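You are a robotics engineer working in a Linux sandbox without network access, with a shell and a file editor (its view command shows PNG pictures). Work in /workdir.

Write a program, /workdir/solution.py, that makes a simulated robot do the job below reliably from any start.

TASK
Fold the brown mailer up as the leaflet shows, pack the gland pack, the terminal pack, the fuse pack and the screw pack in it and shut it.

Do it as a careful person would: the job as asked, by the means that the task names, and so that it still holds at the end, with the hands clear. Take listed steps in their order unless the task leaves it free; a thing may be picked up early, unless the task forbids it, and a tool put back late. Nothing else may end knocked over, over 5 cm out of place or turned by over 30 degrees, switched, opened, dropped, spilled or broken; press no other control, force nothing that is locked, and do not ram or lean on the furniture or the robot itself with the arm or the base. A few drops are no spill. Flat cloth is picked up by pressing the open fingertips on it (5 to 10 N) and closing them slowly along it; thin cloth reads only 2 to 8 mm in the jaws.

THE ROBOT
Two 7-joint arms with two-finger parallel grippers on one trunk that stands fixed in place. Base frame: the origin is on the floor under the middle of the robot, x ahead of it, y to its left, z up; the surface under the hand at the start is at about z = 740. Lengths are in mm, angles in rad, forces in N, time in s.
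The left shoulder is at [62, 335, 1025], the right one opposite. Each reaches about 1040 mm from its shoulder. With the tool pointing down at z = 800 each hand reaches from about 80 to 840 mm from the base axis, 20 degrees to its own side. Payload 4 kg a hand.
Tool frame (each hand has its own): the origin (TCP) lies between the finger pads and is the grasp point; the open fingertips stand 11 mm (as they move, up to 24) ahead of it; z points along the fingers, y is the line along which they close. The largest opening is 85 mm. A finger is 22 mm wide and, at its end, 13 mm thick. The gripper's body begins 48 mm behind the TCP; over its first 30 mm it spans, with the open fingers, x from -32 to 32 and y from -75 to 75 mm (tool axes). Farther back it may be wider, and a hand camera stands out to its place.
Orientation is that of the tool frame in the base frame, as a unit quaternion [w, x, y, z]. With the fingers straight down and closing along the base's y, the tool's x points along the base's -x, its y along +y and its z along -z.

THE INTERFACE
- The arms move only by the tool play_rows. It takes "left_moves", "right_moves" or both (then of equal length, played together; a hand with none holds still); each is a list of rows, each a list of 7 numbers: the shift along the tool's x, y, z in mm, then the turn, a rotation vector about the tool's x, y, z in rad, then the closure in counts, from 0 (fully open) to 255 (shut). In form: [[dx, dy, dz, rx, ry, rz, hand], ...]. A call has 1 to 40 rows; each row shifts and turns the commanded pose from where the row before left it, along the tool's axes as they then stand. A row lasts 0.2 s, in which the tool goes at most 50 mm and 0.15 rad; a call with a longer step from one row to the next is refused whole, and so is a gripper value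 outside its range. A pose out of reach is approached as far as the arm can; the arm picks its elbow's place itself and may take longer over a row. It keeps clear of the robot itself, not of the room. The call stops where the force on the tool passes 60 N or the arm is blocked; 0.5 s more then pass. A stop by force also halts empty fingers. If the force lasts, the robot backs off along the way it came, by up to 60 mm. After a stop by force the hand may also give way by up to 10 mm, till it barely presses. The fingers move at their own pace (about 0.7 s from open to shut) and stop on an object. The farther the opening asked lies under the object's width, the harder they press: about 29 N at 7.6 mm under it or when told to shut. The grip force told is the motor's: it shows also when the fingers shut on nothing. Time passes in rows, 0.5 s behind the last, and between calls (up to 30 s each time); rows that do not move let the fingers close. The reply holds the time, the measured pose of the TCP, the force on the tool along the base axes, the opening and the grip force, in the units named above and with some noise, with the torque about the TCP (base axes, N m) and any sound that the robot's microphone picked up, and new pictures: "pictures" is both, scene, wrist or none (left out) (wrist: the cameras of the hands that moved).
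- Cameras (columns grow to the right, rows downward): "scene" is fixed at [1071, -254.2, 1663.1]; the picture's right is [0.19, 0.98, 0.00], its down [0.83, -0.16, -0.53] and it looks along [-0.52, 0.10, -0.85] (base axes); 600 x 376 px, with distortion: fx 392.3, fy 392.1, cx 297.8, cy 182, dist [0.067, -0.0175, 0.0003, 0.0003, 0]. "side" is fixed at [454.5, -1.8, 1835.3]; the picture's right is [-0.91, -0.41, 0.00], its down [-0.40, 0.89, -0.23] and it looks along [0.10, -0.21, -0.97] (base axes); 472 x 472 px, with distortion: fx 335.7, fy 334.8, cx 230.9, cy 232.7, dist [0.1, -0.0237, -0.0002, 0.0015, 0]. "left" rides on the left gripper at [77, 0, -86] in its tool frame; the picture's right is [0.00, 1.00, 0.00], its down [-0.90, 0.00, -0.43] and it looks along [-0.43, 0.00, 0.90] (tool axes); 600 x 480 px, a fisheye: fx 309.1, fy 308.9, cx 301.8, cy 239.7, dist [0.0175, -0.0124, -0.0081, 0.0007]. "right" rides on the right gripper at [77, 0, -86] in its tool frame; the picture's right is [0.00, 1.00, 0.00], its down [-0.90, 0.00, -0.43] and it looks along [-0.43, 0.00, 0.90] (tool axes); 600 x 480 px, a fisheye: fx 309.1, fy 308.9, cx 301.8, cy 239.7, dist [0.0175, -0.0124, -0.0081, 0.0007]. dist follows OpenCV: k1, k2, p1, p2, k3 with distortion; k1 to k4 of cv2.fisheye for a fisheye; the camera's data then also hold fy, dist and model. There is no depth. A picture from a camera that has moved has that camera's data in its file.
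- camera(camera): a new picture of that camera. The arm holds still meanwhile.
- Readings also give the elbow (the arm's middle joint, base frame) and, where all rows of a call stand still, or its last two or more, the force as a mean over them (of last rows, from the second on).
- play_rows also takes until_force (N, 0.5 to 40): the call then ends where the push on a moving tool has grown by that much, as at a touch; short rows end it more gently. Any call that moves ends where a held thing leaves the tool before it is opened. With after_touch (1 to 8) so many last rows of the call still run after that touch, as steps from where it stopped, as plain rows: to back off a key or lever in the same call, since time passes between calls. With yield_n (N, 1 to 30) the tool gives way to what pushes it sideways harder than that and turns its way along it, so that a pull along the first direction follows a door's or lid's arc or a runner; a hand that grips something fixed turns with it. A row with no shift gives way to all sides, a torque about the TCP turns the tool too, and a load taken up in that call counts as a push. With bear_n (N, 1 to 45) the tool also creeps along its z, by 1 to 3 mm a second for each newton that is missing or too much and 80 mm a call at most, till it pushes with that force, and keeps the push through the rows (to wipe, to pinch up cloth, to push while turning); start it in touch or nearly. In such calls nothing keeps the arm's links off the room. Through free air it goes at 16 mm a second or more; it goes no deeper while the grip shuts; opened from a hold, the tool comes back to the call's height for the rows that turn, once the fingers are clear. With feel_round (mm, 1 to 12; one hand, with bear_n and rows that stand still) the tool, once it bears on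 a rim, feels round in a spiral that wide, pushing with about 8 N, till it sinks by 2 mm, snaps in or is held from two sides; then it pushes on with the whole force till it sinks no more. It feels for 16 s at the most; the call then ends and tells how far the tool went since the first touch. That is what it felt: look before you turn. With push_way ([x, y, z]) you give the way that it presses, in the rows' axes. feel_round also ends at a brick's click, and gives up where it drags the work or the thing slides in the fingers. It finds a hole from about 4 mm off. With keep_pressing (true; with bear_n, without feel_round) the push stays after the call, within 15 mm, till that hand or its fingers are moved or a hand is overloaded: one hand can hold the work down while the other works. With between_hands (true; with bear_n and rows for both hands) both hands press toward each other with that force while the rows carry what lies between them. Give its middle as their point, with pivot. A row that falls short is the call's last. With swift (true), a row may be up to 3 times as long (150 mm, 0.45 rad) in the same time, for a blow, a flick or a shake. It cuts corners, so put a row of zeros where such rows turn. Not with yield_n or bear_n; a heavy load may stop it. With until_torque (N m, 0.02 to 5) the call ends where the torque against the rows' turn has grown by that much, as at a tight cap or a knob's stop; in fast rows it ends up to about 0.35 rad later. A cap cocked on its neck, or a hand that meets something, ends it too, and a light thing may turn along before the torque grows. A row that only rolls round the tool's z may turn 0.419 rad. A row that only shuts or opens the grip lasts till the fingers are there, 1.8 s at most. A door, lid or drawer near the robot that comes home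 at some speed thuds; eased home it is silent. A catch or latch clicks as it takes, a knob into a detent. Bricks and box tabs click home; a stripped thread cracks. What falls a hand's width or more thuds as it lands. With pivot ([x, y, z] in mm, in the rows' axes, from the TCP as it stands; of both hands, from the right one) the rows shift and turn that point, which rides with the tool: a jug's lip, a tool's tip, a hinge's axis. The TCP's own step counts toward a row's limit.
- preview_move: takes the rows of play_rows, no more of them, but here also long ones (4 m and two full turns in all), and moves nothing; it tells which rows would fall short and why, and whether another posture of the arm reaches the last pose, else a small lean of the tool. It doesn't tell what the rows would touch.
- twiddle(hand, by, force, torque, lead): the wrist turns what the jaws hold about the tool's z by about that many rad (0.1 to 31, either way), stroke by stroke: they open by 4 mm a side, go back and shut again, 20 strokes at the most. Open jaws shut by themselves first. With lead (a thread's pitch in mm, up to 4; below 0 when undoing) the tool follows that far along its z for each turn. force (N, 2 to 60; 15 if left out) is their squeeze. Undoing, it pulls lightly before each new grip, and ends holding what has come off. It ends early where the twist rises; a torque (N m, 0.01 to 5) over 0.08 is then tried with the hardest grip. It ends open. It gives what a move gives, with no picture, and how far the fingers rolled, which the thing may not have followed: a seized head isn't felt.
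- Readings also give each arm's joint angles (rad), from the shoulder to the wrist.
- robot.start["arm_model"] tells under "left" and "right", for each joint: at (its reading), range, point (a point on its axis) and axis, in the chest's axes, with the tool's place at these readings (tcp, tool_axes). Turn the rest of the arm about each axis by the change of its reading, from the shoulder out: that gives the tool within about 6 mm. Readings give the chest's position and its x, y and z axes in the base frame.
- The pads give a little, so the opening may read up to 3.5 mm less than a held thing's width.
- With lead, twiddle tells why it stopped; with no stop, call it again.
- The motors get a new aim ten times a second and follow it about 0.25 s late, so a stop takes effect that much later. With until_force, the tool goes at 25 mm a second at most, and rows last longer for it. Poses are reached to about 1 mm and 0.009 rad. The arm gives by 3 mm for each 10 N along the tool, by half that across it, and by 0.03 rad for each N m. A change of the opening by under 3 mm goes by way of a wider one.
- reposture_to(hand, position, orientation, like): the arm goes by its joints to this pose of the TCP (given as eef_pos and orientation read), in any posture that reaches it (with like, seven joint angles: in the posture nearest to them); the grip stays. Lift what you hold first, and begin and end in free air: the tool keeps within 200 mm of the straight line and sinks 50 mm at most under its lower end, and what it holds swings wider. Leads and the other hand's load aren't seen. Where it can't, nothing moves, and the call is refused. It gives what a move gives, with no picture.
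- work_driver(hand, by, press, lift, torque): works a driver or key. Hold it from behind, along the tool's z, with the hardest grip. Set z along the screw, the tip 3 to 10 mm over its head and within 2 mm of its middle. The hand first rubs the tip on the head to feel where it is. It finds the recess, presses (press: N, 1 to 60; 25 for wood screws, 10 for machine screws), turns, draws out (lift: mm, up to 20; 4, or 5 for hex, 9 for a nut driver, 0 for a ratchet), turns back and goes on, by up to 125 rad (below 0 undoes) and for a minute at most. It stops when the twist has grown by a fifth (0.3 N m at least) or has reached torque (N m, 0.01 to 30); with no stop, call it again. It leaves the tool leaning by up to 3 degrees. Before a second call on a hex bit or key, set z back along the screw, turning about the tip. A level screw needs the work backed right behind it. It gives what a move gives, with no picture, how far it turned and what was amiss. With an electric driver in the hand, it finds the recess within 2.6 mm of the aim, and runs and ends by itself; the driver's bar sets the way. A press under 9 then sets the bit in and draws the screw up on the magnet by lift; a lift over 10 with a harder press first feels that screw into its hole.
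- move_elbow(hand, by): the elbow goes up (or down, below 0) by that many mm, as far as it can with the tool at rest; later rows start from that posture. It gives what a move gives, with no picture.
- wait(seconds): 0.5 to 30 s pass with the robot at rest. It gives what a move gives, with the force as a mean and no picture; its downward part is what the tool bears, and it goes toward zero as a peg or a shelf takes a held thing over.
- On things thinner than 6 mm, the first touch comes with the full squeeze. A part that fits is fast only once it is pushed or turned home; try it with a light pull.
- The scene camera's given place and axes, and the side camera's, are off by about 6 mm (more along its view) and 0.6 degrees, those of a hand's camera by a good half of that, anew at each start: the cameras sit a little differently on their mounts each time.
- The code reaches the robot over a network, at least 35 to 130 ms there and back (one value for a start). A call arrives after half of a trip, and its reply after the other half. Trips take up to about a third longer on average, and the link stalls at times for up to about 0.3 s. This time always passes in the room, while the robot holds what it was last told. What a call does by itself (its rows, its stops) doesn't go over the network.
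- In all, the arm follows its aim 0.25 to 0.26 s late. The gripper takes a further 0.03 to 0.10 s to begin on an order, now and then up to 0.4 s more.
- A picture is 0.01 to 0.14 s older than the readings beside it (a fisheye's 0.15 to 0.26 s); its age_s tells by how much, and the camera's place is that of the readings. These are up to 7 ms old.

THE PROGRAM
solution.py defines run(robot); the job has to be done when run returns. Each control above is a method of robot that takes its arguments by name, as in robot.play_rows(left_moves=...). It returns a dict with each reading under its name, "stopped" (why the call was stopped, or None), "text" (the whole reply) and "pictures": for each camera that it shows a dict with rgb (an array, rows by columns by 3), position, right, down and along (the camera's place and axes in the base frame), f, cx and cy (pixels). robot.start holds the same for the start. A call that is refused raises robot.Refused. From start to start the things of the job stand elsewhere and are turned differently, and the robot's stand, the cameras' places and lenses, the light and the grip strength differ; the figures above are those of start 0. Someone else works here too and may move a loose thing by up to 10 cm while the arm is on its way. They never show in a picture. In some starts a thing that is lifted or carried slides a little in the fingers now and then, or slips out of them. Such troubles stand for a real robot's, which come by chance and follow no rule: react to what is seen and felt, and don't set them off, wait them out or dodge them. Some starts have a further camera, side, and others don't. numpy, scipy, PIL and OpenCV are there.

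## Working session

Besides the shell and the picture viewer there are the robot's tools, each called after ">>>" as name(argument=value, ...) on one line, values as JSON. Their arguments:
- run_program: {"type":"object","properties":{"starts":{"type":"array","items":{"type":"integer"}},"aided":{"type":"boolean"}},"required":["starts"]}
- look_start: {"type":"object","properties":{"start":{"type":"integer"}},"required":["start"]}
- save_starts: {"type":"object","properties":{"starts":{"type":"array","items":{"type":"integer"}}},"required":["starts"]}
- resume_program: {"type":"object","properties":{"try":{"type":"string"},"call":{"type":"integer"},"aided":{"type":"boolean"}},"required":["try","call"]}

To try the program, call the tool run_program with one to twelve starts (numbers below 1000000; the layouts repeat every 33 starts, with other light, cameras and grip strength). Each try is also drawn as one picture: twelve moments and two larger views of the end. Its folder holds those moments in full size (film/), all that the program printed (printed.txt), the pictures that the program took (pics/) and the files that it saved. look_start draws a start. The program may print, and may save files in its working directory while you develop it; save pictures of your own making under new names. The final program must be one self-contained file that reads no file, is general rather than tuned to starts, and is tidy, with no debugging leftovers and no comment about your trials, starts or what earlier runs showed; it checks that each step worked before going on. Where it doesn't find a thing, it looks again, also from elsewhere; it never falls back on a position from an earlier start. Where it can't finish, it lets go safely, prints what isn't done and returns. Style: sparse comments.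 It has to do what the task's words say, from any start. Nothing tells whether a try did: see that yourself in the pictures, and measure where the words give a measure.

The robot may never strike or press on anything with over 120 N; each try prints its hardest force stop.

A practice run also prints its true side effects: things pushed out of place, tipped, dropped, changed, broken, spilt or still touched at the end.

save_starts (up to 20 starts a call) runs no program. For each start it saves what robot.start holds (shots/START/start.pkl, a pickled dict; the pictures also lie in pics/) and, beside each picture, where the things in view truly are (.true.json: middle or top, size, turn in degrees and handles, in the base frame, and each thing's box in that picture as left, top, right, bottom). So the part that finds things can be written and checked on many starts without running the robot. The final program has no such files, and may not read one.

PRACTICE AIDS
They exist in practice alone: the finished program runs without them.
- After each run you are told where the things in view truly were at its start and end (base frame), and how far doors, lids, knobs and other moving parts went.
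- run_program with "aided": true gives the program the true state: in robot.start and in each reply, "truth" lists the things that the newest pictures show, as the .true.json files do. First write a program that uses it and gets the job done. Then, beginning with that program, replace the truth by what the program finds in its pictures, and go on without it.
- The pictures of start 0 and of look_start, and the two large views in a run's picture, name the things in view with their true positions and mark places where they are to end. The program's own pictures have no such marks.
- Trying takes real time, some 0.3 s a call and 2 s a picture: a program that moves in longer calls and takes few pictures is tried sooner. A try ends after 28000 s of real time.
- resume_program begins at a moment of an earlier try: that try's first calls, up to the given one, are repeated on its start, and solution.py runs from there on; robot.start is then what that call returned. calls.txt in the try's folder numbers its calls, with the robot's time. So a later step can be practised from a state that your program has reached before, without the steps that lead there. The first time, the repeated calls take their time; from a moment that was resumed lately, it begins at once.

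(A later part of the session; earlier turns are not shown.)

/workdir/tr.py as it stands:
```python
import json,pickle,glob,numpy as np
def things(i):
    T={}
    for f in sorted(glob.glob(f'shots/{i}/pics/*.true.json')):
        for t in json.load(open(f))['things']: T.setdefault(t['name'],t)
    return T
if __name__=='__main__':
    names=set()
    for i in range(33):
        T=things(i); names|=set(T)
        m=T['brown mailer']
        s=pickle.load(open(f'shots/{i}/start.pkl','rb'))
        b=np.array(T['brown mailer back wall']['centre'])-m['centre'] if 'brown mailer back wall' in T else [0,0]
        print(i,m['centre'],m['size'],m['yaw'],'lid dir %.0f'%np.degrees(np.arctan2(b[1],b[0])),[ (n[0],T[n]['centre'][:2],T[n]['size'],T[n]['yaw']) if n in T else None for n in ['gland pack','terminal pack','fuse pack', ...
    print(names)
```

```bash
cd /workdir; cat > t2.py <<'E'
from tr import *
import collections
acc=collections.defaultdict(list)
for i in range(33):
    T=things(i); m=T['brown mailer']
    ax=[t['axis'] for n,t in T.items() if 'axis' in t]
    a=np.radians(m['yaw']); R=np.array([[np.cos(a),np.sin(a),0],[-np.sin(a),np.cos(a),0],[0,0,1]])
    for n,t in T.items():
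        if 'pivot' in t:
            h=t.get('handles',[[np.nan]*3])[0]
            c=np.array(m['centre'])*[1,1,0]
            acc[n].append(np.r_[R@(np.array(t['centre'])-c),R@(np.array(t['pivot'])-c),R@t['axis'],R@(np.array(h)-c),t['now'],t['shut_open']])
    print(i,m['tilt'],m['foot_top_z'],{n[13:]:t['now'] for n,t in T.items() if 'now' in t and abs(t['now'])>0.5}, T.get('brown mailer inside'))
np.set_printoptions(suppress=True,precision=1,linewidth=200)
for n,v in acc.items(): print(n.ljust(32),len(v),np.mean(v,0))
E
python3 t2.py
```

```text
0 0 [740.0, 743.0] {} {'name': 'brown mailer inside', 'top': [589.0, -157.0, 743.0], 'size': [162.0, 101.0], 'yaw': -67.0}
1 0 [740.0, 743.0] {} {'name': 'brown mailer inside', 'top': [578.0, -130.0, 743.0], 'size': [162.0, 101.0], 'yaw': 13.0}
2 1 [740.0, 746.0] {'left back ear': 1.0, 'left lid wing': 0.7, 'left outer wall': 0.7, 'lid': 1.0, 'left front ear': 0.8} {'name': 'brown mailer inside', 'top': [544.0, -34.0, 744.0], 'size': [162.0, 101.0], 'yaw': -50.0}
3 0 [740.0, 743.0] {} {'name': 'brown mailer inside', 'top': [643.0, 29.0, 743.0], 'size': [162.0, 101.0], 'yaw': 69.0}
4 0 [740.0, 743.0] {} {'name': 'brown mailer inside', 'top': [451.0, -102.0, 743.0], 'size': [162.0, 101.0], 'yaw': -80.0}
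5 0 [740.0, 743.0] {} {'name': 'brown mailer inside', 'top': [404.0, 78.0, 743.0], 'size': [162.0, 101.0], 'yaw': -132.0}
6 1 [740.0, 746.0] {'right outer wall': 0.8, 'right front ear': 0.9, 'right back ear': 1.0, 'right lid wing': 1.1, 'left outer wall': -0.7} {'name': 'brown mailer inside', 'top': [614.0, 112.0, 745.0], 'size': [162.0, 101.0], 'yaw': -126.0}
7 0 [740.0, 743.0] {} {'name': 'brown mailer inside', 'top': [612.0, 50.0, 743.0], 'size': [162.0, 101.0], 'yaw': -167.0}
8 0 [740.0, 743.0] {} {'name': 'brown mailer inside', 'top': [498.0, 75.0, 743.0], 'size': [162.0, 101.0], 'yaw': -30.0}
9 0 [740.0, 743.0] {} {'name': 'brown mailer inside', 'top': [628.0, -120.0, 743.0], 'size': [162.0, 101.0], 'yaw': 1.0}
10 0 [740.0, 743.0] {} {'name': 'brown mailer inside', 'top': [535.0, 21.0, 743.0], 'size': [162.0, 101.0], 'yaw': -125.0}
11 0 [740.0, 743.0] {} {'name': 'brown mailer inside', 'top': [357.0, -39.0, 743.0], 'size': [162.0, 101.0], 'yaw': -86.0}
12 0 [740.0, 743.0] {} {'name': 'brown mailer inside', 'top': [392.0, 56.0, 743.0], 'size': [162.0, 101.0], 'yaw': -110.0}
13 0 [740.0, 743.0] {} {'name': 'brown mailer inside', 'top': [671.0, 100.0, 743.0], 'size': [162.0, 101.0], 'yaw': 97.0}
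14 0 [740.0, 743.0] {} {'name': 'brown mailer inside', 'top': [441.0, -39.0, 743.0], 'size': [162.0, 101.0], 'yaw': -96.0}
15 0 [740.0, 743.0] {} {'name': 'brown mailer inside', 'top': [581.0, -176.0, 743.0], 'size': [162.0, 101.0], 'yaw': 39.0}
16 0 [740.0, 743.0] {} {'name': 'brown mailer inside', 'top': [598.0, -16.0, 743.0], 'size': [162.0, 101.0], 'yaw': 4.0}
17 0 [740.0, 744.0] {'right front ear': 0.7} {'name': 'brown mailer inside', 'top': [565.0, 0.0, 744.0], 'size': [162.0, 101.0], 'yaw': -53.0}
18 0 [740.0, 743.0] {} {'name': 'brown mailer inside', 'top': [498.0, -3.0, 743.0], 'size': [162.0, 101.0], 'yaw': 18.0}
19 0 [740.0, 743.0] {} {'name': 'brown mailer inside', 'top': [618.0, 44.0, 743.0], 'size': [162.0, 101.0], 'yaw': -171.0}
20 0 [740.0, 743.0] {} {'name': 'brown mailer inside', 'top': [441.0, -31.0, 743.0], 'size': [162.0, 101.0], 'yaw': -69.0}
21 0 [740.0, 743.0] {} {'name': 'brown mailer inside', 'top': [491.0, 84.0, 743.0], 'size': [162.0, 101.0], 'yaw': -56.0}
22 0 [740.0, 743.0] {} {'name': 'brown mailer inside', 'top': [426.0, 15.0, 743.0], 'size': [162.0, 101.0], 'yaw': -110.0}
23 0 [740.0, 744.0] {'right outer wall': -0.6} {'name': 'brown mailer inside', 'top': [524.0, -57.0, 744.0], 'size': [162.0, 101.0], 'yaw': -71.0}
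24 0 [740.0, 743.0] {} {'name': 'brown mailer inside', 'top': [424.0, 112.0, 743.0], 'size': [162.0, 101.0], 'yaw': -113.0}
25 0 [740.0, 743.0] {} {'name': 'brown mailer inside', 'top': [538.0, -93.0, 743.0], 'size': [162.0, 101.0], 'yaw': 130.0}
26 0 [740.0, 743.0] {} {'name': 'brown mailer inside', 'top': [563.0, -3.0, 743.0], 'size': [162.0, 101.0], 'yaw': -87.0}
27 1 [741.0, 746.0] {'right outer wall': -0.6} {'name': 'brown mailer inside', 'top': [551.0, -57.0, 745.0], 'size': [162.0, 101.0], 'yaw': -90.0}
28 0 [740.0, 743.0] {'back wall': 0.6} {'name': 'brown mailer inside', 'top': [583.0, -215.0, 743.0], 'size': [162.0, 101.0], 'yaw': -112.0}
29 0 [740.0, 743.0] {} {'name': 'brown mailer inside', 'top': [462.0, -113.0, 743.0], 'size': [162.0, 101.0], 'yaw': -116.0}
30 0 [740.0, 745.0] {} {'name': 'brown mailer inside', 'top': [584.0, -105.0, 744.0], 'size': [162.0, 101.0], 'yaw': -107.0}
31 0 [740.0, 743.0] {} {'name': 'brown mailer inside', 'top': [577.0, 12.0, 743.0], 'size': [162.0, 101.0], 'yaw': -127.0}
32 0 [740.0, 743.0] {} {'name': 'brown mailer inside', 'top': [604.0, -110.0, 743.0], 'size': [162.0, 101.0], 'yaw': 144.0}
brown mailer right front ear     21 [128.6 -94.1 741.6 100.  -96.2 741.6   0.   -1.   -0.  152.  -90.2 741.7   0.1  90.    0. ]
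brown mailer right outer wall    21 [135.   -0.1 741.5 103.3  -0.1 741.5  -0.   -1.   -0.    nan   nan   nan  -0.   90.    0. ]
brown mailer right wall top      24 [170.   -0.  741.4 166.3  -0.1 741.4  -0.   -1.   -0.    nan   nan   nan   0.   90.    0. ]
brown mailer right inner wall    22 [204.1  -0.  741.4 173.2  -0.1 741.5  -0.   -1.   -0.  227.4  -0.1 741.4   0.   90.    0. ]
brown mailer front wall          21 [  0.  -95.3 741.5   0.1 -64.1 741.6  -1.   -0.    0.    nan   nan   nan   0.   90.    0. ]
brown mailer right back ear      22 [128.6  94.2 741.4  99.8  96.2 741.4   0.   -1.   -0.  151.7  90.2 741.4   0.   90.    0. ]
brown mailer left inner wall     22 [-204.1   -0.1  741.4 -173.    -0.   741.4    0.     1.     0.  -227.4   -0.   741.4    0.    90.     0. ]
brown mailer left wall top       26 [-169.8   -0.   741.3 -166.3   -0.   741.3    0.     1.     0.     nan    nan    nan    0.    90.     0. ]
brown mailer back wall           21 [ -0.1  95.6 741.5  -0.1  63.9 741.4   1.    0.    0.    nan   nan   nan   0.   90.    0. ]
brown mailer left outer wall     25 [-134.9   -0.1  741.4 -103.2   -0.1  741.4    0.     1.     0.     nan    nan    nan   -0.    90.     0. ]
brown mailer left lid wing       18 [-115.4  190.5  741.6  -92.   187.6  741.6   -0.     1.     0.  -138.   204.3  741.6    0.    90.     0. ]
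brown mailer lid                 15 [  0.  189.5 741.3   0.  126.8 741.3   1.   -0.    0.    nan   nan   nan   0.1  90.    0. ]
brown mailer tuck flap           10 [ -0.  279.5 741.2  -0.  251.5 741.2   1.    0.    0.   -0.  299.6 741.2   0.   90.    0. ]
brown mailer left front ear      23 [-128.6  -94.4  741.5 -100.   -96.4  741.5    0.     1.     0.  -151.9  -90.4  741.5    0.1   90.     0. ]
brown mailer left back ear       23 [-128.5   94.2  741.2  -99.8   96.2  741.2    0.     1.     0.  -151.9   90.2  741.2    0.    90.     0. ]
brown mailer right lid wing      16 [115.5 190.6 741.1  92.  187.4 741.1  -0.   -1.    0.  138.1 204.2 741.1   0.1  90.    0. ]
```

```bash
cd /workdir; cat > lib0.py <<'E'
import numpy as np, cv2
from scipy.spatial.transform import Rotation as Rot, Slerp
np.set_printoptions(suppress=True,precision=2,linewidth=200)
def quat2R(q): return Rot.from_quat([q[1],q[2],q[3],q[0]]).as_matrix()
def R2quat(R):
    q=Rot.from_matrix(R).as_quat(); return [float(q[3]),float(q[0]),float(q[1]),float(q[2])]
def axes(z,y):
    z=np.array(z,float); z/=np.linalg.norm(z); y=np.array(y,float); y-=z*(y@z); y/=np.linalg.norm(y)
    return np.column_stack([np.cross(y,z),y,z])
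class Bot:
    def __init__(s,robot):
        s.r=robot; s.last=robot.start; s.grip={'left':0,'right':0}
    def pose(s,h): return np.array(s.last[h+'_eef_pos'],float),quat2R(s.last[h+'_orientation'])
    def rows(s,h,p,R,step=40,turn=0.14,grip=None):
        p0,R0=s.pose(h)
        if grip is not None: s.grip[h]=grip
        rv=Rot.from_matrix(R0.T@R).as_rotvec()
        n=int(max(1,np.ceil(np.linalg.norm(p-p0)/step),np.ceil(np.linalg.norm(rv)/turn)))
        out=[];Rc=R0
        for i in range(n):
            out.append([*(Rc.T@(p-p0)/n),*(rv/n),s.grip[h]]); Rc=Rc@Rot.from_rotvec(rv/n).as_matrix()
        return [[float(x) for x in r] for r in out]
    def go(s,h,p,R=None,step=40,turn=0.14,grip=None,**k):
        if R is None: R=s.pose(h)[1]
        rows=s.rows(h,np.array(p,float),R,step,turn,grip)
        for i in range(0,len(rows),40):
            s.last=s.r.play_rows(**{h+'_moves':rows[i:i+40]},**k)
        print(h,'go',np.array(p),'->',s.last[h+'_eef_pos'],s.last[h+'_contact_force'],s.last['stopped'])
        return s.last
E
cat > e1.py <<'E'
def run(robot):
    b=Bot(robot)
    print(robot.start.keys())
    for t in robot.start.get('truth',[]): print(t)
    D=axes([0,0,-1],[0,1,0])
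    b.go('left',[450,350,1065],D)
    r=b.go('right',[560,-160,1080],D,pictures='wrist')
    print(r['text'])
    r=b.go('right',[720,-160,960],D,pictures='wrist')
    r=b.go('right',[600,-280,880],D,pictures='wrist')
    r=b.go('right',[600,-30,880],D,pictures='wrist')
    R=axes([0.6,0,-0.8],[0,1,0])
    r=b.go('right',[780,-160,1050],R,pictures='wrist')
    r=b.go('right',[850,-60,1030],R,pictures='wrist')
    r=b.go('right',[850,-220,1030],R,pictures='wrist',grip=255)
    print(r['text'])
    for t in r.get('truth',[]): print(t)
E
cat lib0.py e1.py > solution.py
```

```text
(no output)
```

>>> run_program(starts=[0], aided=true)

```text
start 0: the program ran to its end; ended at 19 s after 8 calls; force stops 0; side effects: none; picture: runs/003_start0/film.png
truly, at the start (base frame, mm): brown mailer middle [585.0, -159.0, 741.0], turned -67.0 degrees; gland pack middle [559.0, 308.0, 751.0], turned 89.0 degrees; brown mailer inside top [589.0, -157.0, 743.0], turned -67.0 degrees; terminal pack middle [522.0, -490.0, 750.0], turned 139.0 degrees; fuse pack middle [600.0, 196.0, 749.0], turned -138.0 degrees; screw pack middle [433.0, -239.0, 749.0], turned -107.0 degrees; brown mailer right front ear middle [550.0, -315.0, 741.0], turned to -0.0 degrees (shut 90.0, open 0.0); brown mailer right outer wall middle [639.0, -283.0, 741.0], turned to 0.0 degrees (shut 90.0, open 0.0); brown mailer right wall top middle [653.0, -315.0, 741.0], turned to 0.0 degrees (shut 90.0, open 0.0); brown mailer right inner wall middle [666.0, -346.0, 741.0], turned to 0.0 degrees (shut 90.0, open 0.0); brown mailer front wall middle [497.0, -197.0, 741.0], turned to 0.0 degrees (shut 90.0, open 0.0); brown mailer right back ear middle [723.0, -239.0, 741.0], turned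 to 0.0 degrees (shut 90.0, open 0.0); brown mailer left inner wall middle [504.0, 28.0, 741.0], turned to 0.0 degrees (shut 90.0, open 0.0); brown mailer left wall top middle [517.0, -3.0, 741.0], turned to 0.0 degrees (shut 90.0, open 0.0); brown mailer back wall middle [673.0, -121.0, 741.0], turned to -0.0 degrees (shut 90.0, open 0.0); brown mailer left outer wall middle [531.0, -35.0, 741.0], turned to 0.0 degrees (shut 90.0, open 0.0)
truly, at the end (base frame, mm): brown mailer middle [585.0, -159.0, 741.0], turned -67.0 degrees; gland pack middle [559.0, 308.0, 751.0], turned 89.0 degrees; brown mailer inside top [589.0, -157.0, 743.0], turned -67.0 degrees; terminal pack middle [522.0, -490.0, 750.0], turned 139.0 degrees; fuse pack middle [600.0, 196.0, 749.0], turned -138.0 degrees; screw pack middle [433.0, -239.0, 749.0], turned -107.0 degrees; brown mailer right lid wing middle [806.0, -189.0, 741.0], turned to 0.0 degrees (shut 90.0, open 0.0); leaflet middle [1002.0, -67.0, 873.0], turned -92.0 degrees; brown mailer right back ear middle [723.0, -239.0, 741.0], turned to 0.0 degrees (shut 90.0, open 0.0); brown mailer lid middle [759.0, -84.0, 741.0], turned to 0.0 degrees (shut 90.0, open 0.0); brown mailer tuck flap middle [841.0, -48.0, 741.0], turned to -0.0 degrees (shut 90.0, open 0.0); brown mailer back wall middle [673.0, -121.0, 741.0], turned to -0.0 degrees (shut 90.0, open 0.0); brown mailer right wall top middle [653.0, -315.0, 741.0], turned to 0.0 degrees (shut 90.0, open 0.0); brown mailer right outer wall middle [639.0, -283.0, 741.0], turned to 0.0 degrees (shut 90.0, open 0.0); brown mailer right inner wall middle [666.0, -346.0, 741.0], turned to 0.0 degrees (shut 90.0, open 0.0); brown mailer left lid wing middle [714.0, 23.0, 741.0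], turned to 0.0 degrees (shut 90.0, open 0.0)
truly, parts that move: brown mailer right front ear turns from 90 (shut) to 0 (open) degrees: -0 at the start, -0 to -0 on the way, -0 at the end; brown mailer right outer wall turns from 90 (shut) to 0 (open) degrees: 0 at the start, 0 to 0 on the way, 0 at the end; brown mailer right wall top turns from 90 (shut) to 0 (open) degrees: 0 at the start, 0 to 0 on the way, 0 at the end; brown mailer right inner wall turns from 90 (shut) to 0 (open) degrees: 0 at the start, 0 to 0 on the way, 0 at the end; brown mailer front wall turns from 90 (shut) to 0 (open) degrees: 0 at the start, 0 to 0 on the way, 0 at the end; brown mailer right back ear turns from 90 (shut) to 0 (open) degrees: 0 at the start, 0 to 0 on the way, 0 at the end; brown mailer left inner wall turns from 90 (shut) to 0 (open) degrees: 0 at the start, 0 to 0 on the way, 0 at the end; brown mailer left wall top turns from 90 (shut) to 0 (open) degrees: 0 at the start, 0 to 0 on the way, 0 at the end
: [589.0, -157.0, 743.0], 'size': [162.0, 101.0], 'yaw': -67.0}
{'name': 'terminal pack', 'centre': [522.0, -490.0, 750.0], 'size': [68.0, 40.0, 20.0], 'yaw': 139.0, 'tilt': 0, 'foot_top_z': [740.0, 760.0]}
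{'name': 'fuse pack', 'centre': [600.0, 196.0, 749.0], 'size': [56.0, 36.0, 18.0], 'yaw': -138.0, 'tilt': 0, 'foot_top_z': [740.0, 758.0]}
{'name': 'screw pack', 'centre': [433.0, -239.0, 749.0], 'size': [50.0, 34.0, 18.0], 'yaw': -107.0, 'tilt': 0, 'foot_top_z': [740.0, 758.0]}
{'name': 'brown mailer right lid wing', 'centre': [806.0, -189.0, 741.0], 'handles': [[827.0, -204.0, 741.0]], 'moves': 'turns', 'axis': [-0.92, -0.4, 0.0], 'pivot': [794.0, -169.0, 741.0], 'now': 0.0, 'shut_open': [90.0, 0.0]}
{'name': 'leaflet', 'centre': [1002.0, -67.0, 873.0], 'size': [420.0, 193.0, 265.0], 'yaw': -92.0, 'tilt': 0, 'foot_top_z': [740.0, 1005.0]}
{'name': 'brown mailer right back ear', 'centre': [723.0, -239.0, 741.0], 'handles': [[728.0, -262.0, 741.0]], 'moves': 'turns', 'axis': [-0.92, -0.4, 0.0], 'pivot': [713.0, -212.0, 741.0], 'now': 0.0, 'shut_open': [90.0, 0.0]}
{'name': 'brown mailer lid', 'centre': [759.0, -84.0, 741.0], 'moves': 'turns', 'axis': [0.4, -0.92, 0.0], 'pivot': [701.0, -108.0, 741.0], 'now': 0.0, 'shut_open': [90.0, 0.0]}
{'name': 'brown mailer tuck flap', 'centre': [841.0, -48.0, 741.0], 'handles': [[860.0, -40.0, 741.0]], 'moves': 'turns', 'axis': [0.4, -0.92, 0.0], 'pivot': [816.0, -59.0, 741.0], 'now': -0.0, 'shut_open': [90.0, 0.0]}
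{'name': 'brown mailer back wall', 'centre': [673.0, -121.0, 741.0], 'moves': 'turns', 'axis': [0.4, -0.92, 0.0], 'pivot': [644.0, -134.0, 741.0], 'now': -0.0, 'shut_open': [90.0, 0.0]}
{'name': 'brown mailer right wall top', 'centre': [653.0, -315.0, 741.0], 'moves': 'turns', 'axis': [-0.92, -0.4, 0.0], 'pivot': [651.0, -312.0, 741.0], 'now': 0.0, 'shut_open': [90.0, 0.0]}
{'name': 'brown mailer right outer wall', 'centre': [639.0, -283.0, 741.0], 'moves': 'turns', 'axis': [-0.92, -0.4, 0.0], 'pivot': [626.0, -254.0, 741.0], 'now': 0.0, 'shut_open': [90.0, 0.0]}
{'name': 'brown mailer right inner wall', 'centre': [666.0, -346.0, 741.0], 'handles': [[675.0, -368.0, 741.0]], 'moves': 'turns', 'axis': [-0.92, -0.4, 0.0], 'pivot': [654.0, -318.0, 741.0], 'now': 0.0, 'shut_open': [90.0, 0.0]}
{'name': 'brown mailer left lid wing', 'centre': [714.0, 23.0, 741.0], 'handles': [[717.0, 49.0, 741.0]], 'moves': 'turns', 'axis': [0.92, 0.4, 0.0], 'pivot': [720.0, 0.0, 741.0], 'now': 0.0, 'shut_open': [90.0, 0.0]}
```

```bash
cd /workdir; ls -R runs/003_start0; cat runs/003_start0/calls.txt; grep -v "^{'name" runs/003_start0/printed.txt | cut -c1-400
```

```text
runs/003_start0:
calls.txt
film
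film.png
pics
printed.txt
solution.py

runs/003_start0/film:
00_0s.png
01_0s.png
02_8s.png
03_8s.png
04_8s.png
05_13s.png
06_13s.png
07_19s.png
08_19s.png
09_19s.png
10_19s.png
11_19s.png

runs/003_start0/pics:
000_left.json
000_left.png
000_right.json
000_right.png
000_scene.json
000_scene.png
000_side.json
000_side.png
002_right.json
002_right.png
003_right.json
003_right.png
005_right.json
005_right.png
006_right.json
006_right.png
008_right.json
008_right.png
009_right.json
009_right.png
010_right.json
010_right.png
1 2.2 s play_rows
2 4.5 s play_rows
3 8.0 s play_rows
4 10.3 s play_rows
5 13.1 s play_rows
6 15.8 s play_rows
7 17.9 s play_rows
8 19.3 s play_rows
dict_keys(['stopped', 'text', 'time_s', 'left_eef_pos', 'left_orientation', 'left_contact_force', 'left_wrist_torque', 'left_opening', 'left_grasp_force', 'left_joint angles', 'left_elbow', 'right_eef_pos', 'right_orientation', 'right_contact_force', 'right_wrist_torque', 'right_opening', 'right_grasp_force', 'right_joint angles', 'right_elbow', 'chest position', 'chest axes', 'truth', 'pictures',
left go [ 450  350 1065] -> [451.6, 349.3, 1063.3] [-0.3, -0.4, -0.2] None
right go [ 560 -160 1080] -> [561.0, -160.8, 1080.4] [-0.1, 0.4, -0.6] None
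time_s: 4.5
left_eef_pos: [451.7, 348.9, 1063.1]
left_orientation: [0.0, 0.0, 1.0, 0.0]
left_contact_force: [-0.4, -0.4, 0.3]
left_wrist_torque: [-0.03, -0.01, 0.0]
left_opening: 85.6
left_grasp_force: 0.1
left_joint angles: [-0.469, 0.243, -0.536, 1.562, 0.126, 1.372, 3.063]
left_elbow: [143.2, 379.2, 1434.9]
right_eef_pos: [561.0, -160.8, 1080.4]
right_orientation: [0.0, 0.0, 1.0, 0.0]
right_contact_force: [-0.1, 0.4, -0.6]
right_wrist_torque: [0.0, 0.01, 0.02]
right_opening: 84.9
right_grasp_force: 0.1
right_joint angles: [0.817, 0.675, 1.1, 1.052, -0.599, 1.71, -3.061]
right_elbow: [248.8, -140.1, 1350.1]
right joints allow a turn about the tool's z of: [0.0, -6.283]
chest position: [-0.1, 0.0, 1024.6]
chest axes: [[1.0, 0.0, 0.0], [0.0, 1.0, 0.0], [0.0, 0.0, 1.0]]
right go [ 720 -160  960] -> [697.0, -157.1, 973.4] [-0.8, 0.0, -0.5] None
right go [ 600 -280  880] -> [602.9, -279.6, 881.1] [-0.7, -0.1, -0.4] None
right go [600 -30 880] -> [598.9, -31.4, 883.3] [-0.1, -0.2, 0.0] None
right go [ 780 -160 1050] -> [780.2, -158.0, 1046.3] [-0.4, 0.3, 1.2] None
right go [ 850  -60 1030] -> [832.8, -87.8, 1034.9] [-0.3, 0.0, -0.1] None
right go [ 850 -220 1030] -> [849.7, -219.4, 1030.2] [0.2, 1.0, 0.3] None
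time_s: 19.3
left_eef_pos: [451.5, 348.9, 1063.3]
left_orientation: [0.0, 0.0, 1.0, 0.0]
left_contact_force: [0.2, -0.2, 0.3]
left_wrist_torque: [0.0, 0.01, 0.0]
left_opening: 85.6
left_grasp_force: 0.0
left_joint angles: [-0.469, 0.243, -0.536, 1.562, 0.126, 1.372, 3.063]
left_elbow: [143.5, 379.9, 1434.1]
right_eef_pos: [849.7, -219.4, 1030.2]
right_orientation: [0.317, -0.002, 0.948, 0.002]
right_contact_force: [0.2, 1.0, 0.3]
right_wrist_torque: [-0.03, 0.04, -0.02]
right_opening: 0.2
right_grasp_force: 23.2
right_joint angles: [0.621, 1.192, 1.74, 0.934, -1.592, 1.323, -2.768]
right_elbow: [385.5, -112.0, 1172.0]
right joints allow a turn about the tool's z of: [0.175, -5.76]
chest position: [-0.1, 0.0, 1024.6]
chest axes: [[1.0, 0.0, 0.0], [0.0, 1.0, 0.0], [0.0, 0.0, 1.0]]
```

View /workdir/runs/003_start0/film.png

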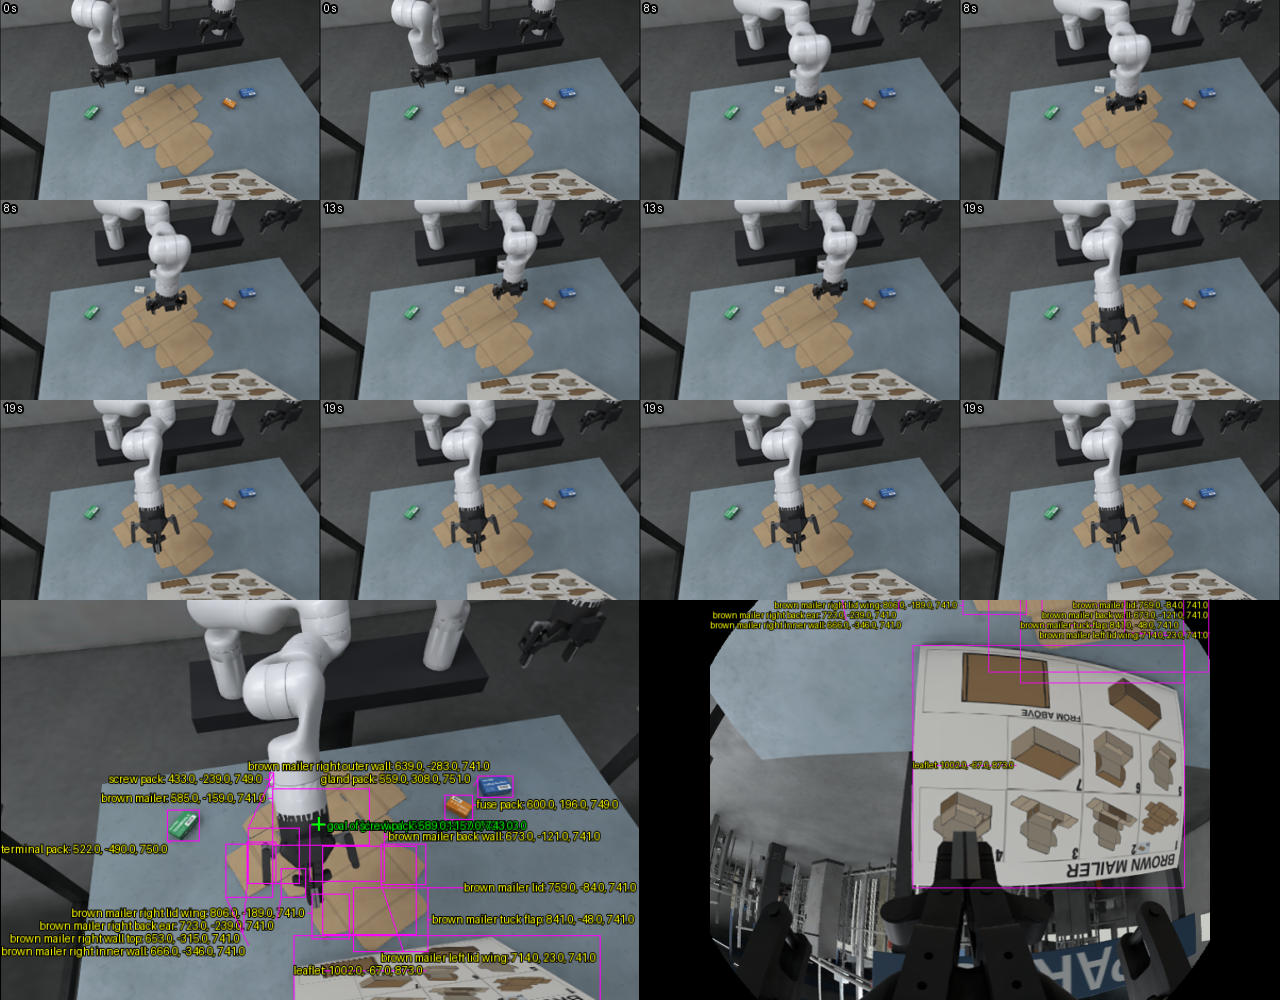

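```bash
cd /workdir; python3 -c "
from PIL import Image
a=Image.open('runs/003_start0/pics/009_right.png').rotate(180); b=Image.open('runs/003_start0/pics/010_right.png').rotate(180)
M=Image.new('RGB',(1800,1000))
M.paste(a.crop((60,100,510,480)).resize((1125,950),Image.LANCZOS),(0,0))
M.paste(b.crop((200,100,400,400)).resize((660,990),Image.LANCZOS),(1130,0))
M.save('v/a.png')
ims=[Image.open(f'runs/003_start0/pics/00{i}_right.png') for i in (2,3,5,6)]
M=Image.new('RGB',(1200,960))
for i,im in enumerate(ims): M.paste(im,((i%2)*600,(i//2)*480))
M.save('v/b.png')
"
```

```text
(no output)
```

View /workdir/v/a.png

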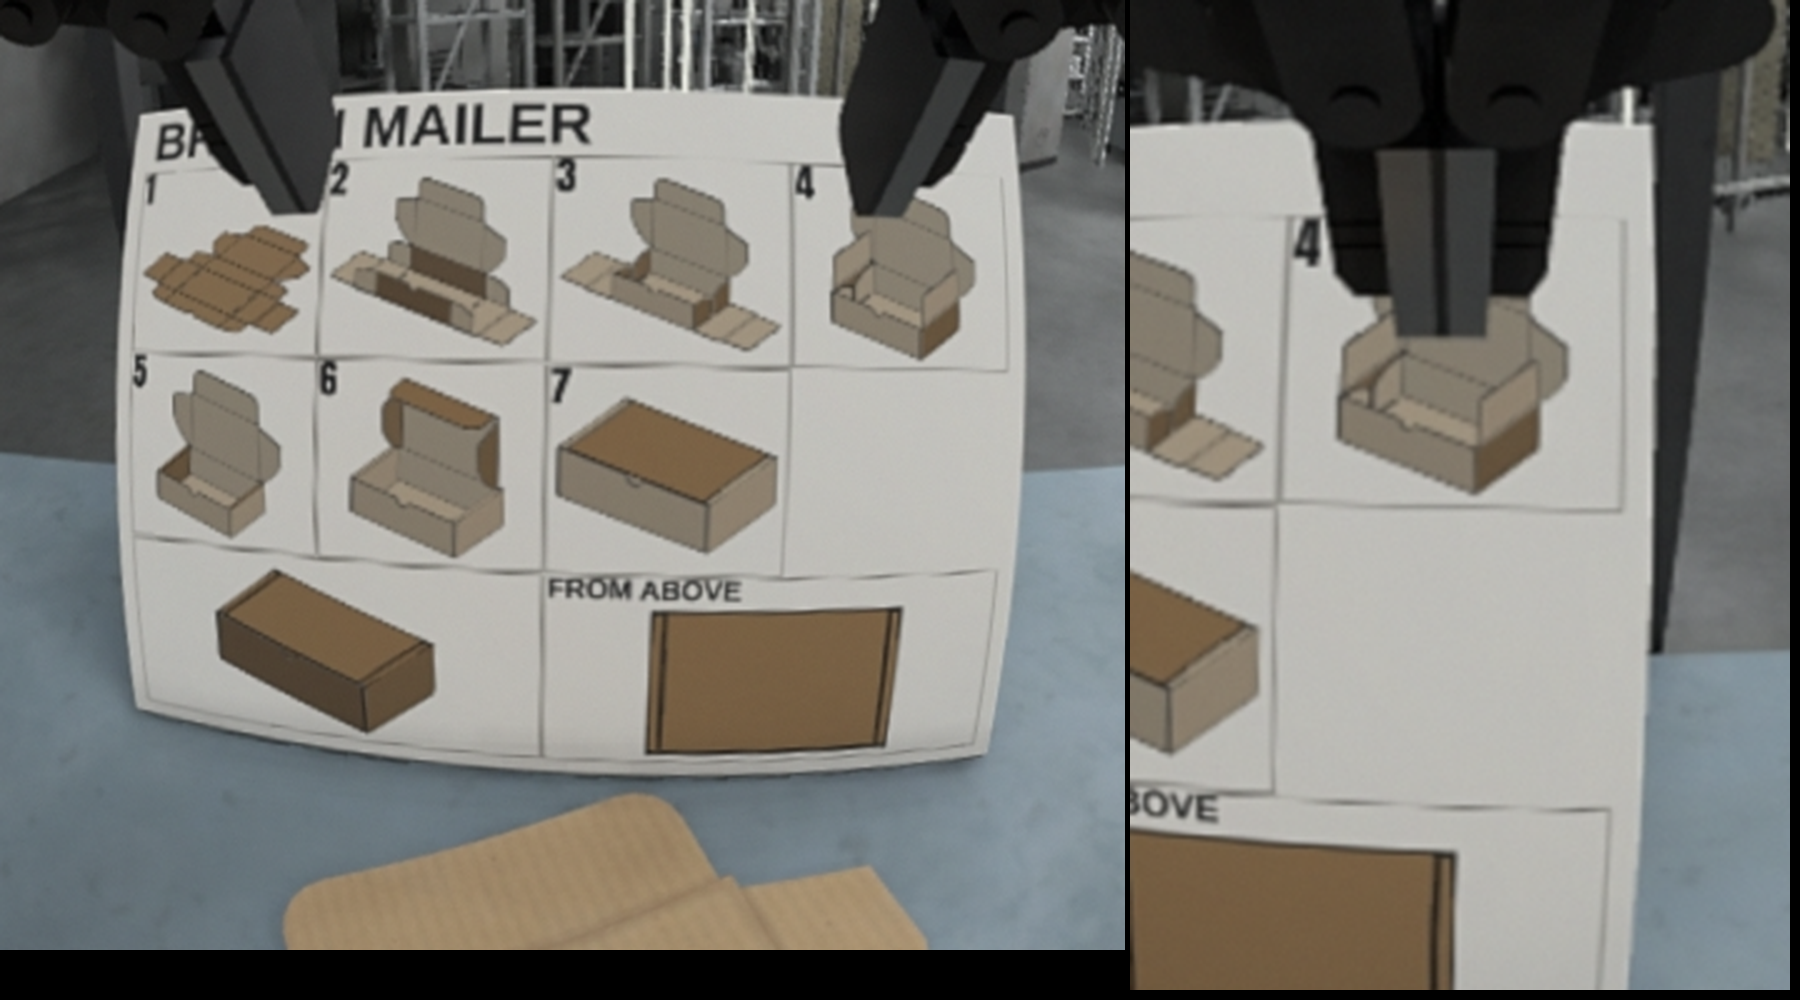

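View /workdir/v/b.png

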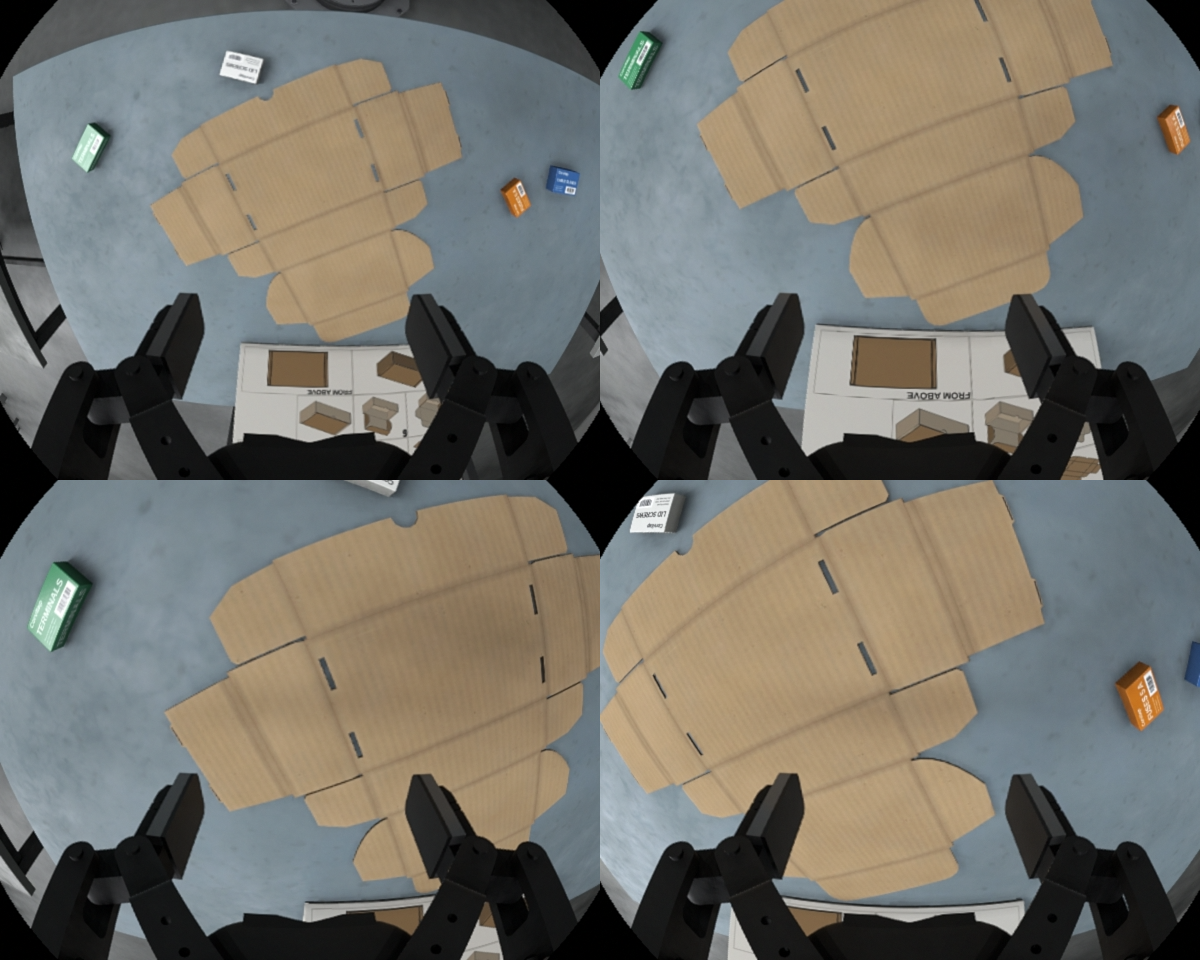

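```bash
cd /workdir; python3 -c "import mujoco" ; python3 -c "
import pkgutil; print([m.name for m in pkgutil.iter_modules() if 'site-packages' in str(m.module_finder)])"; which gcc g++ cc; python3 -c "
from PIL import Image
a=Image.open('runs/003_start0/film/11_19s.png'); print(a.size)
b=Image.open('runs/003_start0/pics/010_right.png')
M=Image.new('RGB',(1500,700))
w,h=a.size
M.paste(a.crop((int(w*.35),int(h*.4),int(w*.65),int(h*.85))).resize((700,660),Image.LANCZOS),(0,0))
M.paste(b.resize((800,640)).point(lambda v:int(255*(v/255)**0.5)),(700,0))
M.save('v/a.png')
"
```

```text
['OpenGL', 'PIL', 'absl', 'etils', 'fsspec', 'glfw', 'importlib_resources', 'mujoco', 'numpy', 'scipy', 'typing_extensions', 'zipp']
(640, 400)
which: no gcc in (/usr/local/sbin:/usr/local/bin:/usr/sbin:/usr/bin:/sbin:/bin)
which: no g++ in (/usr/local/sbin:/usr/local/bin:/usr/sbin:/usr/bin:/sbin:/bin)
which: no cc in (/usr/local/sbin:/usr/local/bin:/usr/sbin:/usr/bin:/sbin:/bin)
```

View /workdir/v/a.png

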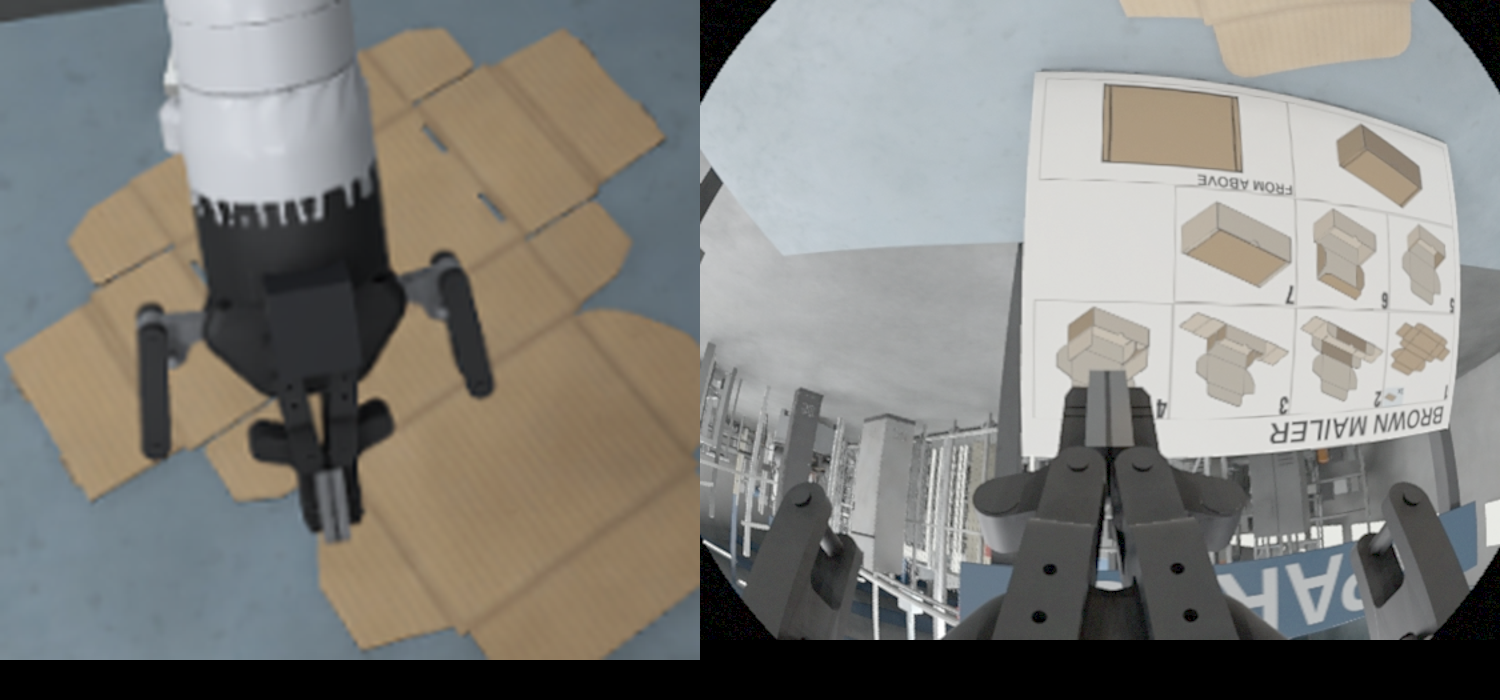

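```bash
cd /workdir; cat > cam.py <<'E'
import json,numpy as np,cv2
from PIL import Image
def load(path):
    c=json.load(open(path+'.json')); c={k:(np.array(v) if isinstance(v,list) else v) for k,v in c.items()}
    c['rgb']=np.array(Image.open(path+'.png').convert('RGB')); return c
def project(c,P):
    P=np.asarray(P,float)-c['position']
    x,y,z=P@c['right'],P@c['down'],P@c['along']
    k=c['dist']
    if c['model']=='fisheye':
        r=np.hypot(x,y)+1e-9; t=np.arctan2(r,z); t2=t*t
        s=t*(1+t2*(k[0]+t2*(k[1]+t2*(k[2]+t2*k[3]))))/r
        a,b=x*s,y*s
    else:
        x,y=x/z,y/z; r2=x*x+y*y; s=1+r2*(k[0]+r2*(k[1]+r2*k[4]))
        a=x*s+2*k[2]*x*y+k[3]*(r2+2*x*x); b=y*s+k[2]*(r2+2*y*y)+2*k[3]*x*y
    return np.stack([c['f']*a+c['cx'],c['fy']*b+c['cy']],-1)
def ortho(c,o,ex,ey,xs,ys):
    X,Y=np.meshgrid(xs,ys); P=np.asarray(o)+X[...,None]*np.asarray(ex)+Y[...,None]*np.asarray(ey)
    m=project(c,P).astype(np.float32)
    return cv2.remap(c['rgb'],m[...,0],m[...,1],cv2.INTER_CUBIC)
def grid(im,xs,ys,step=10):
    im=im.copy(); o=im.copy()
    for v in range(int(np.ceil(min(xs)/step))*step,int(max(xs)),step):
        i=int(np.argmin(abs(xs-v))); cv2.line(o,(i,0),(i,im.shape[0]),(0,255,255) if v%50 else (255,0,0),1)
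        if v%20==0: cv2.putText(im,str(v),(i-10,12),0,.4,(255,255,0)); cv2.putText(o,str(v),(i-10,12),0,.4,(255,255,0))
    for v in range(int(np.ceil(min(ys)/step))*step,int(max(ys)),step):
        i=int(np.argmin(abs(ys-v))); cv2.line(o,(0,i),(im.shape[1],i),(0,255,255) if v%50 else (255,0,0),1)
        if v%20==0: cv2.putText(im,str(v),(2,i+4),0,.4,(255,255,0)); cv2.putText(o,str(v),(2,i+4),0,.4,(255,255,0))
    return cv2.addWeighted(im,.75,o,.25,0)
E
python3 -c "
from cam import *
a=np.radians(-66.6); ex=[np.cos(a),np.sin(a),0]; ey=[-np.sin(a),np.cos(a),0]
xs=np.arange(-20,260,1/3); ys=np.arange(320,-140,-1/3)
A=grid(ortho(load('runs/003_start0/pics/005_right'),[585,-159,743],ex,ey,xs,ys),xs,ys)
B=grid(ortho(load('runs/003_start0/pics/003_right'),[585,-159,743],ex,ey,xs,ys),xs,ys)
Image.fromarray(np.hstack([A,B])).save('v/a.png')
c=load('runs/003_start0/pics/010_right'); c['rgb']=(255*(c['rgb']/255)**.5).astype(np.uint8)
c['position']=np.array([77,0,-86.]); c['right']=np.array([0,1,0.]); c['down']=np.array([-.9021,0,-.4314]); c['along']=np.array([-.4314,0,.9021])
d=load('runs/003_start0/pics/009_right'); d.update({k:c[k] for k in ['position','right','down','along']}); d['rgb']=(255*(d['rgb']/255)**.5).astype(np.uint8)
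xs=np.arange(-90,90,.25); ys=np.arange(-80,35,.25)
Image.fromarray(np.hstack([grid(ortho(q,[11,0,0],[0,1,0],[0,0,1],xs,ys),xs,ys) for q in (c,d)])).save('v/b.png')
"
```

```text
(no output)
```

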